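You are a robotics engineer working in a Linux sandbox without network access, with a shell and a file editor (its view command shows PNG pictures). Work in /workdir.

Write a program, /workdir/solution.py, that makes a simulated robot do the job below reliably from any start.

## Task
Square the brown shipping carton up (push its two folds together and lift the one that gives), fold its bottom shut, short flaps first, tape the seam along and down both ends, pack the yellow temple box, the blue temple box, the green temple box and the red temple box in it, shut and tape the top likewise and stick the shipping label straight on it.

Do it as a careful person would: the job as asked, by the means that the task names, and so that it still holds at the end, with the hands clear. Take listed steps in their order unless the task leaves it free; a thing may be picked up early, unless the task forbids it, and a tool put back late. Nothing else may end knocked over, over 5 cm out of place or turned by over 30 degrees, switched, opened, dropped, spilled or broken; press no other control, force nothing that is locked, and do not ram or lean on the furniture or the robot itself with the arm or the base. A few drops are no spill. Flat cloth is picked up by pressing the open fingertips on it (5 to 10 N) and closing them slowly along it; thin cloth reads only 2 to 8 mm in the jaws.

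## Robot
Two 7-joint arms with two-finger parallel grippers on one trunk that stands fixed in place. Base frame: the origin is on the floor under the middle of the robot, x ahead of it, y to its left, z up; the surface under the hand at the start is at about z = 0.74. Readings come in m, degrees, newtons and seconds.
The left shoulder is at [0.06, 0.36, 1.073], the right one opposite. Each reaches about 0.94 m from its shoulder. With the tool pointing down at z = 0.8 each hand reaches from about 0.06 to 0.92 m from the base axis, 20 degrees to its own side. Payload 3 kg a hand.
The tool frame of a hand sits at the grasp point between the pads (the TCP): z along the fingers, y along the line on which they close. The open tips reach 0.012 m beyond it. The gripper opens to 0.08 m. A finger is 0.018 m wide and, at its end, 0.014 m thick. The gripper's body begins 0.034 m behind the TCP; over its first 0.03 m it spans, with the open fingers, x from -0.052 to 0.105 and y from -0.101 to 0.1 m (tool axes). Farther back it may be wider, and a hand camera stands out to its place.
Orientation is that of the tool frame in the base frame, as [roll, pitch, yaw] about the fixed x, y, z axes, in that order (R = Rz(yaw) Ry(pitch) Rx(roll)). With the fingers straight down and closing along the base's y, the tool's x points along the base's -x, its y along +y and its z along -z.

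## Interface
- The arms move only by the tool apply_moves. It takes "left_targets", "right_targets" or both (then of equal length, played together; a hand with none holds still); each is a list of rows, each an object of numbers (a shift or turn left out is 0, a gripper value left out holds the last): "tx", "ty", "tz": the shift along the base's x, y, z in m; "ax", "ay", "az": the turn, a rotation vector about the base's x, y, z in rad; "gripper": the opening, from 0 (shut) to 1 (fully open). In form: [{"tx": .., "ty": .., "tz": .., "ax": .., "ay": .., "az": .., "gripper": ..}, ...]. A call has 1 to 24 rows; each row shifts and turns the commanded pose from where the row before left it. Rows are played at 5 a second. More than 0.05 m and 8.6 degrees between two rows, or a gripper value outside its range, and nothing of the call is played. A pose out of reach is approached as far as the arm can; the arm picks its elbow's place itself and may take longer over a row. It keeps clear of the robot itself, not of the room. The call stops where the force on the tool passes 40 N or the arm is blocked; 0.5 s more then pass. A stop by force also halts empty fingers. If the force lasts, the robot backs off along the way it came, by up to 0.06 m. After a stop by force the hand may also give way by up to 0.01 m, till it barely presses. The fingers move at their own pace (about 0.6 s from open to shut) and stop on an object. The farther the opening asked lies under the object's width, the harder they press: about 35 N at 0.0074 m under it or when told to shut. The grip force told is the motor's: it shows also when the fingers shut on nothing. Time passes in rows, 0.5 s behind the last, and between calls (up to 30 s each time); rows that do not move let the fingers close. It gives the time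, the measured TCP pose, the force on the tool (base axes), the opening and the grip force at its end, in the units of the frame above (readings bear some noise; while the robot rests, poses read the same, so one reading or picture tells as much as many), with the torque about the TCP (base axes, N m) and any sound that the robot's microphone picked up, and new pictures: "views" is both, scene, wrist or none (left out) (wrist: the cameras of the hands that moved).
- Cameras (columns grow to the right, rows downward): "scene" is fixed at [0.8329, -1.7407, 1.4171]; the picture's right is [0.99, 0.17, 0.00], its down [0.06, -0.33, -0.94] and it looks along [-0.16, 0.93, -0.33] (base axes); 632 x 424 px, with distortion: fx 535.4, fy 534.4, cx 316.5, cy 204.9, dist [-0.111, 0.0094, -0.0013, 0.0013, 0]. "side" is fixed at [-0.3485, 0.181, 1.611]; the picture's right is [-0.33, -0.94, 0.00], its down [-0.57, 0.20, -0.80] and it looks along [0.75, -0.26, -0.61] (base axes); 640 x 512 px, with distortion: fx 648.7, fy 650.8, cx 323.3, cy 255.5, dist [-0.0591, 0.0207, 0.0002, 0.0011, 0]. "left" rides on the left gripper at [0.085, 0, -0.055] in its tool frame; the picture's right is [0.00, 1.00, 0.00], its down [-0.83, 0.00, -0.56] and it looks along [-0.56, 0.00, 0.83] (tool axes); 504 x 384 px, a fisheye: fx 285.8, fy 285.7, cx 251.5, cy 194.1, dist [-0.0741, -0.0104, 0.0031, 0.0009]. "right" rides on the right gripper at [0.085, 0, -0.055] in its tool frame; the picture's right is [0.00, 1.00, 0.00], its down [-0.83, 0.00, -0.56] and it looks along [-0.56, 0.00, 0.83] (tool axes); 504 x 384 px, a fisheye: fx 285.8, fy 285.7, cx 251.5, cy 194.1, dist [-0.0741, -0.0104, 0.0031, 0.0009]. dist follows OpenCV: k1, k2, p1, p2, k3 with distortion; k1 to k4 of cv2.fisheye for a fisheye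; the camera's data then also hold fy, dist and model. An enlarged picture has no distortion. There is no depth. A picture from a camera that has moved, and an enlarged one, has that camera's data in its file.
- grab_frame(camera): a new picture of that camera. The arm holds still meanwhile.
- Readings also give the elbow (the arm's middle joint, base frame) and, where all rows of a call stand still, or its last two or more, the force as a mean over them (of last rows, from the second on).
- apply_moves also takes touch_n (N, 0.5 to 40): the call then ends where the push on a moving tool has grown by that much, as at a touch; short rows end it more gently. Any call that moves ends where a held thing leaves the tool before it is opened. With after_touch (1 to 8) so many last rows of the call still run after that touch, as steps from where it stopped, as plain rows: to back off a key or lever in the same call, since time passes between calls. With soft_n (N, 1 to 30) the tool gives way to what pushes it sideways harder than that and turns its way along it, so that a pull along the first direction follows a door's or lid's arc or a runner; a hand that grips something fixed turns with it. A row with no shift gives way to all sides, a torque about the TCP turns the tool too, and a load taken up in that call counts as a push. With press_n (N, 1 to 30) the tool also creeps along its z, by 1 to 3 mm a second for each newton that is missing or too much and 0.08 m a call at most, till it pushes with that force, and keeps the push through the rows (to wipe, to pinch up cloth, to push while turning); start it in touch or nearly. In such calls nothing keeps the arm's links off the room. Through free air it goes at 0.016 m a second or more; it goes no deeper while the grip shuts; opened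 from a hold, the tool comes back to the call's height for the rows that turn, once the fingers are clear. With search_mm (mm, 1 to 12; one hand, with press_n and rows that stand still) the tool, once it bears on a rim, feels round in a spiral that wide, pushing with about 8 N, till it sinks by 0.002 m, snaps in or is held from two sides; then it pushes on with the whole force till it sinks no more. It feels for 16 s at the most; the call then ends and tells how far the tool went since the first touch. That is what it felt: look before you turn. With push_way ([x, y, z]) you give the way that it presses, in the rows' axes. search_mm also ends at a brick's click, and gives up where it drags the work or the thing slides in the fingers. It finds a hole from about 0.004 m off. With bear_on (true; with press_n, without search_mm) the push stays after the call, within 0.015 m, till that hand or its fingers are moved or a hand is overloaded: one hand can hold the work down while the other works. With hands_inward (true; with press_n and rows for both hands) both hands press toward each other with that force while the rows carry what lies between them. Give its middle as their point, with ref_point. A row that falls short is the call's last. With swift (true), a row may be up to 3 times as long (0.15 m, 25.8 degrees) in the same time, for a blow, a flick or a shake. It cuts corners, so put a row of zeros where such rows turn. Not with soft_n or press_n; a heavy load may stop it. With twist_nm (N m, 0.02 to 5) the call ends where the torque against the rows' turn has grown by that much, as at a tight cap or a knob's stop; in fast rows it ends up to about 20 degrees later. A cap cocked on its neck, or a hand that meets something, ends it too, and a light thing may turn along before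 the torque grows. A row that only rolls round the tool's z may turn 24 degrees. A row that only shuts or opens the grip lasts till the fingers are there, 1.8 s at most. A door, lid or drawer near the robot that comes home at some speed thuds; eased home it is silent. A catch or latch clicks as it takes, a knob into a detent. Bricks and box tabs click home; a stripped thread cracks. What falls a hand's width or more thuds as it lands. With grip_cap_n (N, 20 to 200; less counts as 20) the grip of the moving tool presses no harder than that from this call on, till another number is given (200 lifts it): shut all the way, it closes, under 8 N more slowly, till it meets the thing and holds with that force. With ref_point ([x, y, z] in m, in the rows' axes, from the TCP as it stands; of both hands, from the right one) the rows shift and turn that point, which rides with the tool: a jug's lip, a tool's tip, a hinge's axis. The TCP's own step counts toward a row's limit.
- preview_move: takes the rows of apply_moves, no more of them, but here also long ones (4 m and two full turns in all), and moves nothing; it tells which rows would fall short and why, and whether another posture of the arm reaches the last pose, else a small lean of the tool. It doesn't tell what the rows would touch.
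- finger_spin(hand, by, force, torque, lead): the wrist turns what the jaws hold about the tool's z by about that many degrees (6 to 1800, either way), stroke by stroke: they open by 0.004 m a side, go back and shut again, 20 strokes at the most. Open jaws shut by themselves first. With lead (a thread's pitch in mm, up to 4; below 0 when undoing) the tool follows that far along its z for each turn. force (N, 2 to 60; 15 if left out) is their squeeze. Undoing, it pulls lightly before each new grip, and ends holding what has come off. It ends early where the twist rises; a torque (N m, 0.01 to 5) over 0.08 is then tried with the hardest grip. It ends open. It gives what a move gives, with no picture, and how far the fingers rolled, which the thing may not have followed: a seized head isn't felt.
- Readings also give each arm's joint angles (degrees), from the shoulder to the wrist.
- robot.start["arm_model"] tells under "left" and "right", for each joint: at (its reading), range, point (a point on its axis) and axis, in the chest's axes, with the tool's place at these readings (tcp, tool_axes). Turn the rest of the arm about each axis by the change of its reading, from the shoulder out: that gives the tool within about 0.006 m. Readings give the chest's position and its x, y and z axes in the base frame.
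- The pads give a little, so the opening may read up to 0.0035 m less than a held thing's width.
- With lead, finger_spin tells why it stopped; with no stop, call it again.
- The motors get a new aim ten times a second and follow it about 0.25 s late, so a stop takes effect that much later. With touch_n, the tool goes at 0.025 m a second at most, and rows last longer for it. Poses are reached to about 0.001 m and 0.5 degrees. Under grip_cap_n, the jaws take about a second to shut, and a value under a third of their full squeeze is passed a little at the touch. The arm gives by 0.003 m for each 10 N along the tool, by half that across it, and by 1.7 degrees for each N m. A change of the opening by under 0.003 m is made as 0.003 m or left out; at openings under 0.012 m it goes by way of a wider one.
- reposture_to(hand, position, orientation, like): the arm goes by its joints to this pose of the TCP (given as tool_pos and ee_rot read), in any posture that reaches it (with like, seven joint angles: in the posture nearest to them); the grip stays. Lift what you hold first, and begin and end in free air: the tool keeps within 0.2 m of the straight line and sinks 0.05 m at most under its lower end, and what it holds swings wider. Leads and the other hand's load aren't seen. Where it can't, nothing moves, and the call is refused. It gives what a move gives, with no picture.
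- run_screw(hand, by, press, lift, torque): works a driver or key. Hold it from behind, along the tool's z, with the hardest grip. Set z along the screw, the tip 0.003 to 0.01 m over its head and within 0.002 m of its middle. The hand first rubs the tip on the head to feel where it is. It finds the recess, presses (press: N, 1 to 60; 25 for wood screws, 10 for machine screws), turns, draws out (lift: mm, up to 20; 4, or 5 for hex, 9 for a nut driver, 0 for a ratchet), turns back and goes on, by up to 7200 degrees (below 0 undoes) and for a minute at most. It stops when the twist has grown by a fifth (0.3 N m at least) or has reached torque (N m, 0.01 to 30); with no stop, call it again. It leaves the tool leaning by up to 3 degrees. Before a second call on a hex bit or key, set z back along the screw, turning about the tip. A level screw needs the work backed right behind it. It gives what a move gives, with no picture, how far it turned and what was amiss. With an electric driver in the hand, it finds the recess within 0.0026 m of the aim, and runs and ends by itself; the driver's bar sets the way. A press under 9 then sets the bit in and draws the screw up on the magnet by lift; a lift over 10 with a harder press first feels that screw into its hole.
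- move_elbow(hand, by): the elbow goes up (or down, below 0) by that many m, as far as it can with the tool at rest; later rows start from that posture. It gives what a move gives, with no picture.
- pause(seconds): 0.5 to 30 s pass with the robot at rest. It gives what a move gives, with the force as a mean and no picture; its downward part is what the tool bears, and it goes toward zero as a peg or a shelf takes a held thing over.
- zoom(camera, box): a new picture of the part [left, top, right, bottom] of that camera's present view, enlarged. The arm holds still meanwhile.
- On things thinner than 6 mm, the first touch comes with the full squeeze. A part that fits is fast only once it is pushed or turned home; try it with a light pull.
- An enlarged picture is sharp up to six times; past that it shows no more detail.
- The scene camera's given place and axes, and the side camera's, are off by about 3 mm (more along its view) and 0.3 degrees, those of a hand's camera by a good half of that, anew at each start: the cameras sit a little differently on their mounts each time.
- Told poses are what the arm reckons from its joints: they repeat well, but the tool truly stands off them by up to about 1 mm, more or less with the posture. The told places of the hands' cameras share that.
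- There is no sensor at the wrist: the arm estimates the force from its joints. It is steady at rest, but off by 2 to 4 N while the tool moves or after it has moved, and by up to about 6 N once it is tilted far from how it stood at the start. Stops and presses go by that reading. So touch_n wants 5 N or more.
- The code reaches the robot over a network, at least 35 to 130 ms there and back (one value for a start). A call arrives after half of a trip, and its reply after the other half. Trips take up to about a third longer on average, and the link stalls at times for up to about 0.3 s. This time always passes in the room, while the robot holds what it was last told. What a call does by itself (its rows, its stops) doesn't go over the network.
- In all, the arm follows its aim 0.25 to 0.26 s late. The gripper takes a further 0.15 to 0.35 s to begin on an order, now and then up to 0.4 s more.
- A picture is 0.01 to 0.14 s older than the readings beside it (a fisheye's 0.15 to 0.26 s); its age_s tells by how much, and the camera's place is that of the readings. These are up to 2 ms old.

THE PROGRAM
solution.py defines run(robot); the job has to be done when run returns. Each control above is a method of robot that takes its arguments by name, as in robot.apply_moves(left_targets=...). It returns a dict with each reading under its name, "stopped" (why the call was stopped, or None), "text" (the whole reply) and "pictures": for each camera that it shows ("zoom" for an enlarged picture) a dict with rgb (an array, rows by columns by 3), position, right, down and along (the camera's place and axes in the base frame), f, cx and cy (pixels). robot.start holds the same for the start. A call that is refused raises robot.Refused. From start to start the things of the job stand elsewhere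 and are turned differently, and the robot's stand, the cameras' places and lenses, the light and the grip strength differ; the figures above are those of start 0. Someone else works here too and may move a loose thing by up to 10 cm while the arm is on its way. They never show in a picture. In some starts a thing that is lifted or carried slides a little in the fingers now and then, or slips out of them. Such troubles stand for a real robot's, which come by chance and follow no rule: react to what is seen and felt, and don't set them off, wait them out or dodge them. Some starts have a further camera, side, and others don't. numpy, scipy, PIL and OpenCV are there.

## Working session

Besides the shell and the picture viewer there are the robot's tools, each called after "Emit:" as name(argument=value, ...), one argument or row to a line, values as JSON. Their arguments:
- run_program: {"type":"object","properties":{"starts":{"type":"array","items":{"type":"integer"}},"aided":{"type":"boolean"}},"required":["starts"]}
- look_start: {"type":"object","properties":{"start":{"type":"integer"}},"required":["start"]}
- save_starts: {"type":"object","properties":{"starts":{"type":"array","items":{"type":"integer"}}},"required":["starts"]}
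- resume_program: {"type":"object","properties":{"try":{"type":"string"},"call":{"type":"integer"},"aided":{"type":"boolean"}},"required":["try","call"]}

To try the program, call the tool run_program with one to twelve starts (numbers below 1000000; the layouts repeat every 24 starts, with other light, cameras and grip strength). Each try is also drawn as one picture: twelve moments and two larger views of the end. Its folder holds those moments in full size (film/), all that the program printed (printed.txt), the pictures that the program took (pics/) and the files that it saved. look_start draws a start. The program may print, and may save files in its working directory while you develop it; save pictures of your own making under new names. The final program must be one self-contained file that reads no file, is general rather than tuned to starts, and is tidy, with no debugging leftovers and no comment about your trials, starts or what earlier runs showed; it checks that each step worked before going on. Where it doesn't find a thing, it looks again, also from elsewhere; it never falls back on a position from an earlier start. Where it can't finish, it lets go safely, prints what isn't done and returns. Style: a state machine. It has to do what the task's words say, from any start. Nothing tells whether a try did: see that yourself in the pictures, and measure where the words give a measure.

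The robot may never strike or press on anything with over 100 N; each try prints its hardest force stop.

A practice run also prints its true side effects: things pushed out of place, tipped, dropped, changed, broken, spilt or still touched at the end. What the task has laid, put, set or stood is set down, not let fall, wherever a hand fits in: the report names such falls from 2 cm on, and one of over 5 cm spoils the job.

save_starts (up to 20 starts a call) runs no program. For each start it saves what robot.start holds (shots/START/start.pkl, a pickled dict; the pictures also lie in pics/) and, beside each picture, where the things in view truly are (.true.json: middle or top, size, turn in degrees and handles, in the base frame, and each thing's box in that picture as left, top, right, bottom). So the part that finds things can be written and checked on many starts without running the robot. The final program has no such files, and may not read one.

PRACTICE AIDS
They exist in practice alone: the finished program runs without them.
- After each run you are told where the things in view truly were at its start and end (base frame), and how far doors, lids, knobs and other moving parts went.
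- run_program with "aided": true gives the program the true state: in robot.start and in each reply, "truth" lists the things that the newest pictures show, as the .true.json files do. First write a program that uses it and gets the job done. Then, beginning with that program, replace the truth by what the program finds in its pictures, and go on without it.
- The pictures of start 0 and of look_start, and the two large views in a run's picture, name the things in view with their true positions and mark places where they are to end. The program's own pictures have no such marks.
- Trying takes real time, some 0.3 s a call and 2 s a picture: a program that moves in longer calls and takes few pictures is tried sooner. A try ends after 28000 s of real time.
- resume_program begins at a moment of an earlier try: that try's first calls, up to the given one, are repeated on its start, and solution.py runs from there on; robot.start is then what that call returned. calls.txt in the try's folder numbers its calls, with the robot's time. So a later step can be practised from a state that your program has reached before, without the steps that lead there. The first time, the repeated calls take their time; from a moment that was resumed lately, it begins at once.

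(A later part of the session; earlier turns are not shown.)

```bash
cd /workdir; for f in $(grep -l "left the tool" runs/0[3-9]*/log.txt); do d=$(dirname $f); grep -H "TROUBLE" $d/out.txt 2>/dev/null | grep "left the tool" | cut -c1-110; done
```

```text
runs/069_start9/out.txt:341 TROUBLE stopped in row 8 (right hand): the held thing left the tool; the commanded
runs/075_start1/out.txt:254 TROUBLE pick_box stopped in row 4 (right hand): the held thing left the tool; the 
runs/075_start9/out.txt:253 TROUBLE pick_box stopped in row 4 (right hand): the held thing left the tool; the 
runs/075_start9/out.txt:291 TROUBLE place_box stopped in row 6 (right hand): the held thing left the tool; the
runs/075_start9/out.txt:510 TROUBLE take_gun stopped in row 6 (right hand): the held thing left the tool; the 
runs/076_start0/out.txt:23 TROUBLE stand_up stopped in row 6 (right hand): the held thing left the tool; the c
runs/076_start0/out.txt:34 TROUBLE stand_up stopped in row 9 (right hand): the held thing left the tool; the c
runs/076_start0/out.txt:45 TROUBLE stand_up stopped in row 8 (right hand): the held thing left the tool; the c
runs/076_start0/out.txt:56 TROUBLE stand_up stopped in row 7 (right hand): the held thing left the tool; the c
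runs/076_start0/out.txt:67 TROUBLE stand_up stopped in row 4 (right hand): the held thing left the tool; the c
runs/076_start2/out.txt:24 TROUBLE stand_up stopped in row 6 (right hand): the held thing left the tool; the c
runs/076_start2/out.txt:35 TROUBLE stand_up stopped in row 8 (right hand): the held thing left the tool; the c
runs/076_start2/out.txt:46 TROUBLE stand_up stopped in row 8 (right hand): the held thing left the tool; the c
runs/076_start2/out.txt:73 TROUBLE stand_up stopped in row 5 (right hand): the held thing left the tool; the c
runs/076_start2/out.txt:84 TROUBLE stand_up stopped in row 6 (right hand): the held thing left the tool; the c
runs/076_start3/out.txt:24 TROUBLE stand_up stopped in row 8 (right hand): the held thing left the tool; the c
runs/076_start3/out.txt:35 TROUBLE stand_up stopped in row 8 (right hand): the held thing left the tool; the c
runs/076_start3/out.txt:62 TROUBLE stand_up stopped in row 7 (right hand): the held thing left the tool; the c
runs/076_start3/out.txt:73 TROUBLE stand_up stopped in row 6 (right hand): the held thing left the tool; the c
runs/076_start3/out.txt:84 TROUBLE stand_up stopped in row 5 (right hand): the held thing left the tool; the c
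runs/076_start4/out.txt:24 TROUBLE stand_up stopped in row 7 (right hand): the held thing left the tool; the c
runs/076_start4/out.txt:35 TROUBLE stand_up stopped in row 11 (right hand): the held thing left the tool; the 
runs/076_start4/out.txt:46 TROUBLE stand_up stopped in row 10 (right hand): the held thing left the tool; the 
runs/076_start4/out.txt:57 TROUBLE stand_up stopped in row 7 (right hand): the held thing left the tool; the c
runs/076_start5/out.txt:23 TROUBLE stand_up stopped in row 6 (right hand): the held thing left the tool; the c
runs/076_start5/out.txt:34 TROUBLE stand_up stopped in row 7 (right hand): the held thing left the tool; the c
runs/076_start5/out.txt:45 TROUBLE stand_up stopped in row 7 (right hand): the held thing left the tool; the c
runs/076_start5/out.txt:56 TROUBLE stand_up stopped in row 7 (right hand): the held thing left the tool; the c
runs/076_start5/out.txt:67 TROUBLE stand_up stopped in row 5 (right hand): the held thing left the tool; the c
runs/076_start7/out.txt:24 TROUBLE stand_up stopped in row 7 (right hand): the held thing left the tool; the c
runs/076_start7/out.txt:35 TROUBLE stand_up stopped in row 7 (right hand): the held thing left the tool; the c
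runs/076_start7/out.txt:46 TROUBLE stand_up stopped in row 8 (right hand): the held thing left the tool; the c
runs/076_start7/out.txt:57 TROUBLE stand_up stopped in row 7 (right hand): the held thing left the tool; the c
runs/076_start7/out.txt:68 TROUBLE stand_up stopped in row 6 (right hand): the held thing left the tool; the c
runs/079_start4/out.txt:209 TROUBLE place_box stopped in row 8 (right hand): the held thing left the tool; the
runs/079_start7/out.txt:233 TROUBLE pick_box stopped in row 4 (right hand): the held thing left the tool; the 
runs/079_start7/out.txt:271 TROUBLE pick_box stopped in row 4 (right hand): the held thing left the tool; the 
runs/080_start44/out.txt:214 TROUBLE place_box stopped in row 8 (right hand): the held thing left the tool; th
runs/081_start60/out.txt:360 TROUBLE take_gun stopped in row 5 (right hand): the held thing left the tool; the
runs/081_start71/out.txt:234 TROUBLE pick_box stopped in row 4 (right hand): the held thing left the tool; the
runs/085_start122/out.txt:292 TROUBLE pick_box stopped in row 5 (right hand): the held thing left the tool; th
runs/085_start128/out.txt:231 TROUBLE pick_box stopped in row 4 (right hand): the held thing left the tool; th
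runs/085_start139/out.txt:233 TROUBLE pick_box stopped in row 4 (right hand): the held thing left the tool; th
runs/085_start141/out.txt:161 TROUBLE return_gun stopped (right hand): the held thing left the tool; the comma
runs/089_start144/out.txt:163 TROUBLE return_gun stopped (right hand): the held thing left the tool; the comma
runs/089_start154/out.txt:276 TROUBLE pick_box stopped in row 4 (right hand): the held thing left the tool; th
runs/089_start155/out.txt:214 TROUBLE place_box stopped in row 7 (right hand): the held thing left the tool; t
runs/089_start155/out.txt:254 TROUBLE place_box stopped in row 5 (right hand): the held thing left the tool; t
runs/089_start161/out.txt:98 TROUBLE take_gun stopped in row 9 (right hand): the held thing left the tool; the
runs/090_start144/out.txt:177 TROUBLE return_gun stopped (right hand): the held thing left the tool; the comma
```

```bash
cd /workdir; sed -n 1,30p runs/090_start144/log.txt | cut -c1-250; head -30 runs/090_start144/out.txt | cut -c1-200; tail -25 runs/090_start144/solution.py
```

```text
161 apply_moves t=313.7 r[697 -399 1181] F[-3 1 -4] w21.8 q[-88 81 103 120 -78 36 -1]    | Kb90 Fb90 Lb90 Lw88 Rb90  cart[0 -2] 1.6
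162 reposture_to t=314.9 r[710 -419 1172] F[-4 1 -4] w21.8 q[-89 74 98 118 -61 29 -8]    | Kb90 Fb90 Lb90 Lw88 Rb90  cart[0 -2] 1.6
163 grab_frame t=None     | Kb90 Fb90 Lb90 Lw88 Rb90  cart[0 -2] 1.6
164 reposture_to t=316.2 r[722 -438 1163] F[-3 1 -2] w21.8 q[-89 70 96 115 -44 28 -16]    | Kb90 Fb90 Lb90 Lw88 Rb90  cart[0 -2] 1.6
165 grab_frame t=None     | Kb90 Fb90 Lb90 Lw88 Rb90  cart[0 -2] 1.6
166 reposture_to t=317.4 r[736 -457 1154] F[-2 2 -3] w21.8 q[-87 67 93 112 -28 29 -24]    | Kb90 Fb90 Lb90 Lw88 Rb90  cart[0 -2] 1.6
167 grab_frame t=None     | Kb90 Fb90 Lb90 Lw88 Rb90  cart[0 -2] 1.6
168 reposture_to t=318.6 r[748 -476 1146] F[-4 0 -2] w21.8 q[-86 63 90 107 -12 32 -32]    | Kb90 Fb90 Lb90 Lw88 Rb90  cart[0 -2] 1.6
169 grab_frame t=None     | Kb90 Fb90 Lb90 Lw88 Rb90  cart[0 -2] 1.6
170 reposture_to t=319.7 r[758 -491 1124] F[-2 0 -2] w21.8 q[-83 63 86 103 -2 36 -35]    | Kb90 Fb90 Lb90 Lw88 Rb90  cart[0 -2] 1.6
171 grab_frame t=None     | Kb90 Fb90 Lb90 Lw88 Rb90  cart[0 -2] 1.6
172 reposture_to t=320.8 r[768 -505 1101] F[-2 -1 -4] w21.8 q[-80 64 81 97 6 41 -36]    | Kb90 Fb90 Lb90 Lw88 Rb90  cart[0 -2] 1.6
173 grab_frame t=None     | Kb90 Fb90 Lb90 Lw88 Rb90  cart[0 -2] 1.6
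174 reposture_to t=321.9 r[779 -520 1078] F[-2 1 -4] w21.8 q[-76 64 76 92 14 46 -37]    | Kb90 Fb90 Lb90 Lw88 Rb90  cart[0 -2] 1.6
175 grab_frame t=None     | Kb90 Fb90 Lb90 Lw88 Rb90  cart[0 -2] 1.6
176 reposture_to t=323.2 r[788 -535 1057] F[-3 2 2] w0.0 q[-73 67 73 85 18 52 -33]  stopped (right hand): the held thing left the tool; the commanded pose is now the measured one  | Kb90 Fb90 Lb90 Lw88 Rb90  cart[-29 -3] -1.4
177 grab_frame t=None     | Kb90 Fb90 Lb90 Lw88 Rb90  cart[-29 -3] -1.4
178 apply_moves t=324.3 r[788 -535 1057] F[-2 1 2] w0.0 q[-73 67 73 85 18 52 -33]    | Kb90 Fb90 Lb90 Lw88 Rb90  cart[-29 -3] -1.4
179 reposture_to t=327.4 r[500 -500 1120] F[-2 0 1] w0.0 q[-18 -17 1 130 0 67 -38]    | Kb90 Fb90 Lb90 Lw88 Rb90  cart[-29 -3] -1.4
180 reposture_to t=331.9 l[300 260 1140] F[-0 1 -1] w0.0 q[23 -57 0 154 -0 83 -22]    | Kb90 Fb90 Lb90 Lw88 Rb90  cart[-29 -3] -1.4
181 apply_moves t=334.7 l[436 -97 1217] F[-0 2 2] w0.0 q[26 -10 24 115 2 49 4] r[525 -306 1240] F[-1 2 -1] w0.0 q[-7 -20 10 115 6 80 -33]    | Kb90 Fb90 Lb90 Lw88 Rb90  cart[-29 -3] -1.4
182 grab_frame t=None     | Kb90 Fb90 Lb90 Lw88 Rb90  cart[-29 -3] -1.4
183 grab_frame t=None     | Kb90 Fb90 Lb90 Lw88 Rb90  cart[-29 -3] -1.4
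184 apply_moves t=340.4 l[428 -88 1255] F[0 2 -1] w0.0 q[26 -12 23 112 3 54 4] r[523 -308 1280] F[-1 3 -1] w0.0 q[-7 -19 10 109 6 86 -33]    | Kb90 Fb90 Lb90 Lw88 Rb90  cart[-4 -2] 0.3
185 reposture_to t=342.4 l[300 260 1140] F[1 0 0] w0.0 q[22 -57 0 154 0 82 -22]    | Kb90 Fb90 Lb90 Lw88 Rb90  cart[-4 -2] 0.3
186 reposture_to t=343.9 r[500 -500 1120] F[-1 1 0] w0.0 q[-16 -17 -1 129 -0 68 -38]    | Kb90 Fb90 Lb90 Lw88 Rb90  cart[-4 -2] 0.3
187 apply_moves t=346.7 l[422 -80 1238] F[0 1 -1] w0.0 q[26 -14 23 116 4 52 3] r[511 -289 1260] F[-2 1 -1] w0.0 q[-7 -21 12 114 7 83 -32]    | Kb90 Fb90 Lb90 Lw88 Rb90  cart[-4 -2] 0.3
188 grab_frame t=None     | Kb90 Fb90 Lb90 Lw88 Rb90  cart[-4 -2] 0.3
189 grab_frame t=None     | Kb90 Fb90 Lb90 Lw88 Rb90  cart[-4 -2] 0.3
190 reposture_to t=353.6 l[300 260 1140] F[2 1 1] w0.0 q[22 -57 0 154 0 82 -23]    | Kb90 Fb90 Lb90 Lw88 Rb90  cart[-4 -2] 0.2
160 return_gun t=310 real=0
163 t314.9 roller[152 1 247] w21.8 F[-4 1 -4] M[-0.19 -0.38 -0.11] h[2 0 0] c[1 -1 -1] n163 cart[0 -2] 1.6
165 t316.2 roller[154 1 245] w21.8 F[-3 1 -2] M[-0.11 -0.11 -0.01] h[1 1 0] c[1 0 -2] n165 cart[0 -2] 1.6
167 t317.4 roller[156 -1 246] w21.8 F[-2 2 -3] M[-0.23 -0.28  0.04] h[1 0 0] c[2 -1 -2] n167 cart[0 -2] 1.6
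169 t318.6 roller[159 0 250] w21.8 F[-4 0 -2] M[-0.25 -0.31 -0.08] h[2 1 1] c[1 -0 -1] n169 cart[0 -2] 1.6
171 t319.7 roller[155 1 245] w21.8 F[-2 0 -2] M[-0.31 -0.24  0.13] h[2 1 0] c[1 -0 -1] n171 cart[0 -2] 1.6
173 t320.8 roller[153 -0 244] w21.8 F[-2 -1 -4] M[ 0.04 -0.4   0.07] h[2 1 1] c[2 0 -2] n173 cart[0 -2] 1.6
175 t321.9 roller[155 2 245] w21.8 F[-2 1 -4] M[-0.33 -0.44  0.  ] h[2 0 0] c[2 -1 -1] n175 cart[0 -2] 1.6
177 t323.2 roller[160 0 252] w0.0 F[-3 2 2] M[-0.38 -0.34  0.05] h[107 304 12] c[93 235 22] n177 cart[-29 -3] -1.4
177 TROUBLE return_gun stopped (right hand): the held thing left the tool; the commanded pose is now the measured one ['return_gun:1308', 'carry_gun:2101']
  177  Kb90 Fb90 Lb90 Lw88 Rb90  l[-176 66 479] F[-2 -0 1] w0 e1 r[339 -12 317] F[-3 -1 2] w0 e0
177 recover_taping t=323 real=23
178 look_again_for_gun t=324 real=24
  183 see d[-22 -1] y-55.3 sh87 fl[86 90 87 90] s0.91 err[0 -2] 0.3 Kb90 Fb90 Lb90 Lw88 Rb90 
183 recover_folding t=335 real=37
  189 see d[-0 1] y-55.2 sh87 fl[86 92 88 89] s0.92 err[0 -3] 0.2 Kb90 Fb90 Lb90 Lw88 Rb90 
  189 see d[-1 -0] y-55.2 sh87 fl[84 94 87 91] s0.91 err[1 -3] 0.2 Kb90 Fb90 Lb90 Lw88 Rb90 
189 fold_short_flaps t=347 real=52
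191 bring_back t=356 real=57
  194 see d[0 -1] y-55.2 sh87 fl[84 94 87 91] s0.92 err[1 -2] 0.2 Kb90 Fb90 Lb90 Lw88 Rb90 
  209 carried gap-8 skew-3.1 N15.8 F[-2 -90 22] lag1 n209
  216 see d[2 -0] y-59.8 sh87 fl[84 94 87 91] s0.94 err[-1 -3] -0.2 Kb90 Fb90 Lb90 Lw88 Rb90 
216 fold_short_flaps t=394 real=94
218 fold_long_flaps t=402 real=99
  232 see d[-1 6] y-59.0 sh87 fl[90 90 90 90] s0.79 err[1 -3] -0.0 Kb90 Kt3 Fb90 Lb90 Lw88 Rb90 
232 find_gun_home t=432 real=128
238 TROUBLE find_gun_home the tape gun can't be seen ['find_gun_home:1121', 'sg:2018']
  238  Kb90 Kt3 Fb90 Lb90 Lw88 Rb90  l[-103 -4 203] F[-4 -3 18] w48 e10 r[121 -102 341] F[-2 -1 0] w80 e1
238 recover_taping t=440 real=138
239 look_again_for_gun t=442 real=140
    old = Job.see_gun_in_hand
    def spy(s): print(f"    {D.n} free {lag(s, st)} cant{cant}"); return old(s)
    Job.see_gun_in_hand = spy
    try: return _sr(s, st, cant)
    finally: Job.see_gun_in_hand = old
Job.set_roller = sr
_carry = Job.carry
def carry(s, *st):
    try: return _carry(s, *st)
    finally:
        A, turn, tilt = st[-1]; B = A.at(0, 0, 0, rot(X, turn)); t = D.truth.get('carton'); a = s.arms
        if t: 
            p = B.local(t['centre']); print(f"  {D.n} carried gap{s.gap*1000:.0f} skew{s.skew:.1f} N{(a.force('right') - a.force('left')) @ A.R[:, 0] / 2:.1f} F{mm(p)} lag{wrap(np.degrees(np.arctan2(p[2], p[1])) - np.degrees(np.arctan2(0.0228, 0.0868 * np.sign(p[1])))):.0f} n{t['n']}")
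Job.carry = carry
RESUME='/workdir/runs/089_start144/st_160_return_gun.pkl'; STOP='lay_gun_down'; START=''; QUIET=bool('')

def carry_gun(self, pose, like):
    a = self.arms; p0 = a.pose('right'); q0 = np.array(a.joints('right'))
    n = 4 if D.n < 175 else 1
    for i in range(1, n + 1):
        try: a.reposture('right', between(p0, pose, i / n), q0 + (np.array(like) - q0) * i / n)
        finally:
            a.call('grab_frame', camera='scene'); g = a.pose('right') @ self.grip.inverse(); t = D.truth.get('red tape gun')
            print(D.n, f"t{a.now['t']:.1f} roller{mm(self.carton.pose.local(g(ROLLER)))} w{a.opening('right')*1000:.1f} F{mm(a.force('right'),1)} M{np.round(a.now['right_moment'],2)}", f"h{mm(g.local(t['handles'][0]))} c{mm(g.local(t['centre']) - GUN_MIDDLE)} n{t['n']}" if t else '', cart())
Job.carry_gun = carry_gun
```

```bash
cd /workdir; cat src/30_vision.py | sed -n 1,315p | grep -n "def \|^class " ; sed -n '/^def gun_sights/,/^def [a-z_]*box/p' src/30_vision.py; cat dev/ld.py dev/ins.py dev/gs.py | head -70
```

```text
13:def white_of(picture):
18:class Shot:
21:    def __init__(self, picture, white, hiding=(), last_row=FINGER_ROW):
25:    def colours_at(self, points):
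39:class Patch:
42:    def __init__(self, shot, points):
51:    def evidence(self, colour):
59:    def blobs(self, mask):
66:class Plan(Patch):
70:    def __init__(self, shot, middle, half):
75:    def rectangles(self, mask):
82:class View(Patch):
86:    def __init__(self, shot, middle, radius, rim=0.0):
99:    def outline(self, shapes):
109:    def filled(self, weight, shapes):
123:    def brush(self, radius):
128:def hull_of(masks):
134:def cover(sights, shapes):
140:def fit(sights, model, guess, spread, pull=0.0, rounds=22):
145:    def gain(step):
162:def agreement(sights, shapes):
173:def carton_sights(shots, middle, radius):
178:def find_flat_carton(shot, near):
192:def find_table(shot, carton):
213:def find_label(shot, near, reach, height, yaw):
233:def label_sights(shot, carton):
241:def bare_length(shots, carton):
254:def find_box(shot, colour, near, reach, postures=BOX_POSTURES):
276:def packed_spans(shot, carton):
290:def gun_sights(shot, gun):
295:def find_gun(shot, near, reach):
def gun_sights(shot, gun):
    view = View(shot, gun(0.07, 0, 0), 0.18, 0.003)
    return [(view, np.maximum(view.evidence("red"), view.evidence("orange")))]


def find_gun(shot, near, reach):
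    plan = Plan(shot, vec(*near[:2], TABLE_Z + 0.04), reach)
    mask = np.maximum(plan.evidence("red"), plan.evidence("orange")) > 0.3
    for blob in plan.blobs(cv2.dilate(mask.astype(np.uint8), np.ones((7, 7), np.uint8))):
        blob &= mask
        orange, red = blob & (plan.hue > 45), blob & (plan.hue < 22)
        if min(orange.sum(), red.sum()) * plan.CELL ** 2 < 0.001:
            continue
        roll = plan.points[orange].mean(axis=0)
        away = plan.points[red] - roll
        handle = away[np.linalg.norm(away, axis=1) > 0.08]
        if len(handle) < 50:
            continue
        guess = on_table(*roll[:2], bearing(-handle.mean(axis=0)) - 12, GUN_HEIGHT).at(-0.13, -0.027, 0)
        found, score = fit(gun_sights(shot, guess), lambda q: gun_shapes(on_table(*q, GUN_HEIGHT)),
                           (*guess.p[:2], guess.yaw), (0.015, 0.015, 6))
        if score > 0.4:
            return on_table(*found, GUN_HEIGHT)
    return None


"load the built sources without the dev tail; helpers to load pictures and states"
import glob,json,pickle,sys,os
sys.path.insert(0,'/workdir/dev')
exec(''.join(open(f).read() for f in sorted(glob.glob('/workdir/src/[1-9]*.py'))))
np.set_printoptions(precision=3,suppress=True,linewidth=200)
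def loadpic(f):
    d=json.load(open(f[:-4]+'.json')); d['rgb']=cv2.imread(f)[:,:,::-1].copy(); return d
def loadshot(f,last_row=FINGER_ROW):
    run=os.path.dirname(f); cam=f[:-4].split('_')[-1]; st=sorted(glob.glob(run+'/../st_*.pkl'))[0]
    return Shot(loadpic(f),pickle.load(open(st,'rb'))[3]['white'][cam],[],last_row)
def thaw(x):
    if isinstance(x,tuple) and len(x)==3 and isinstance(x[0],str) and x[0]=='obj':
        o=object.__new__(globals()[x[1]]); o.__dict__.update(thaw(x[2])); return o
    return {k:thaw(v) for k,v in x.items()} if isinstance(x,dict) else [thaw(v) for v in x] if isinstance(x,list) else x
def loadjob(pat):
    n,state,d,ad=pickle.load(open(sorted(glob.glob(pat))[-1],'rb')); j=object.__new__(Job); j.__dict__.update(thaw(d))
    j.arms=object.__new__(Arms); j.arms.__dict__.update(thaw(ad)); return j
from ld import *
def white(run): return white_of(loadpic(run+'/pics/000_right.png'))
def getshot(run,n,last=FINGER_ROW): return Shot(loadpic(f'{run}/pics/{n:03d}_right.png'),white(run),[],last)
def gather():
    out=[]
    for run in sorted(glob.glob('runs/0[6-9]*')):
        if int(run[5:8])<69 or not os.path.exists(run+'/pics/000_right.png'): continue
        for f in sorted(glob.glob(run+'/pics/*_right.json')):
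            if 'true' in f: continue
            d=json.load(open(f))
            if 'along' not in d: continue
            if not (1.15<d['position'][2]<1.18 and d['along'][2]<-0.88): continue
            n=int(os.path.basename(f)[:3]); s=getshot(run,n)
            R=s.pose.R; tool=R@np.array([[0,1,0],[-.83,0,-.56],[-.56,0,.83]]); 
            rim=s.pose.p+tool@(0.24*vec(-sin(20),0,cos(20)))
            if abs(rim[2]-0.9288)>0.008: continue
            c=Carton(on_table(*rim[:2],bearing(-tool[:,0])-90),True)
            p=Patch(s,s.pose(np.array([[[0.0,0.03,0.1],[0.025,0.03,0.1],[-0.025,0.03,0.1],[0,0.015,0.1]]])))
            rgb=s.picture['rgb'][285:320,235:270].reshape(-1,3).mean(0)
            out.append((run,n,c.pose.p,c.pose.yaw))
    return out
if __name__=='__main__':
    o=gather(); print(len(o)); keep=[]
    for run,n,p,yaw in o:
        s=getshot(run,n); c=Carton(on_table(*p[:2],yaw),True)
        sights=carton_sights([s],c.pose(0,0,0.07),0.26)
        sc=agreement(sights,corners_of(c.boards()))
        # held box: bright sticker and colour between the fingers
        v=Patch(s,s.pose(np.dstack(np.meshgrid(np.linspace(-0.035,0.035,40),np.linspace(0.0,0.018,8))+(np.full((8,40),0.1),))))
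        held=max((v.evidence(k)>0.3).mean() for k in PACKING_ORDER)>0.08
        if not held and sc>-0.2: keep.append((run,n,p,yaw))
    print(len(keep)); pickle.dump(keep,open('/tmp/inside.pkl','wb'))
    print(collections.Counter(k[0][5:] for k in keep))
from ins import *
import multiprocessing as mp
def one(run):
    o=[]
    if not os.path.exists(run+'/pics/000_right.json'): return o
    for st in sorted(glob.glob(run+'/st_*_take_gun.pkl'))[:1]:
        n=int(os.path.basename(st)[3:6]); L=[l for l in open(run+'/log.txt') if n<int(l.split()[0])<n+12 and 'reposture_to' in l]
        if not L: continue
        m=re.search(r'r\[(.*?)\].*q\[(.*?)\]',L[0]); p=np.array(m[1].split(),float)/1000; q=m[2]
        for f in sorted(glob.glob(run+'/pics/*_right.json')):
            if 'true' in f: continue
            d=json.load(open(f))
            if 'position' in d and abs(np.linalg.norm(d['position']-p)-0.101)<0.003 and d['along'][2]<-0.97:
                s=getshot(run,int(os.path.basename(f)[:3]),BODY_ROW); R=s.pose.R@np.array([[0,1,0],[-.83,0,-.56],[-.56,0,.83]])
                g=Pose(p-Z*0.09,R)@GUN_GRIP.inverse(); g=on_table(*g.p[:2],g.yaw,GUN_HEIGHT); r=[]
                for rim in (0,0.003,0.005):
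                    view=View(s,g(0.07,0,0),0.18,rim); S=[(view,np.maximum(view.evidence('red'),view.evidence('orange')))]
                    if rim==0: x,_=fit(S,lambda q:gun_shapes(on_table(*q,GUN_HEIGHT)),(*g.p[:2],g.yaw),(.01,.01,4))
                    r.append(agreement(S,gun_shapes(on_table(*x,GUN_HEIGHT))))
                o.append(f"{run[5:]} yaw{g.yaw:.0f} rel{g.yaw-bearing(g.p-SHOULDER['right']):.0f} sl{slack('right',g@GUN_GRIP)*1000:.0f} q[{q}] {np.round(r,2)}"); break
```

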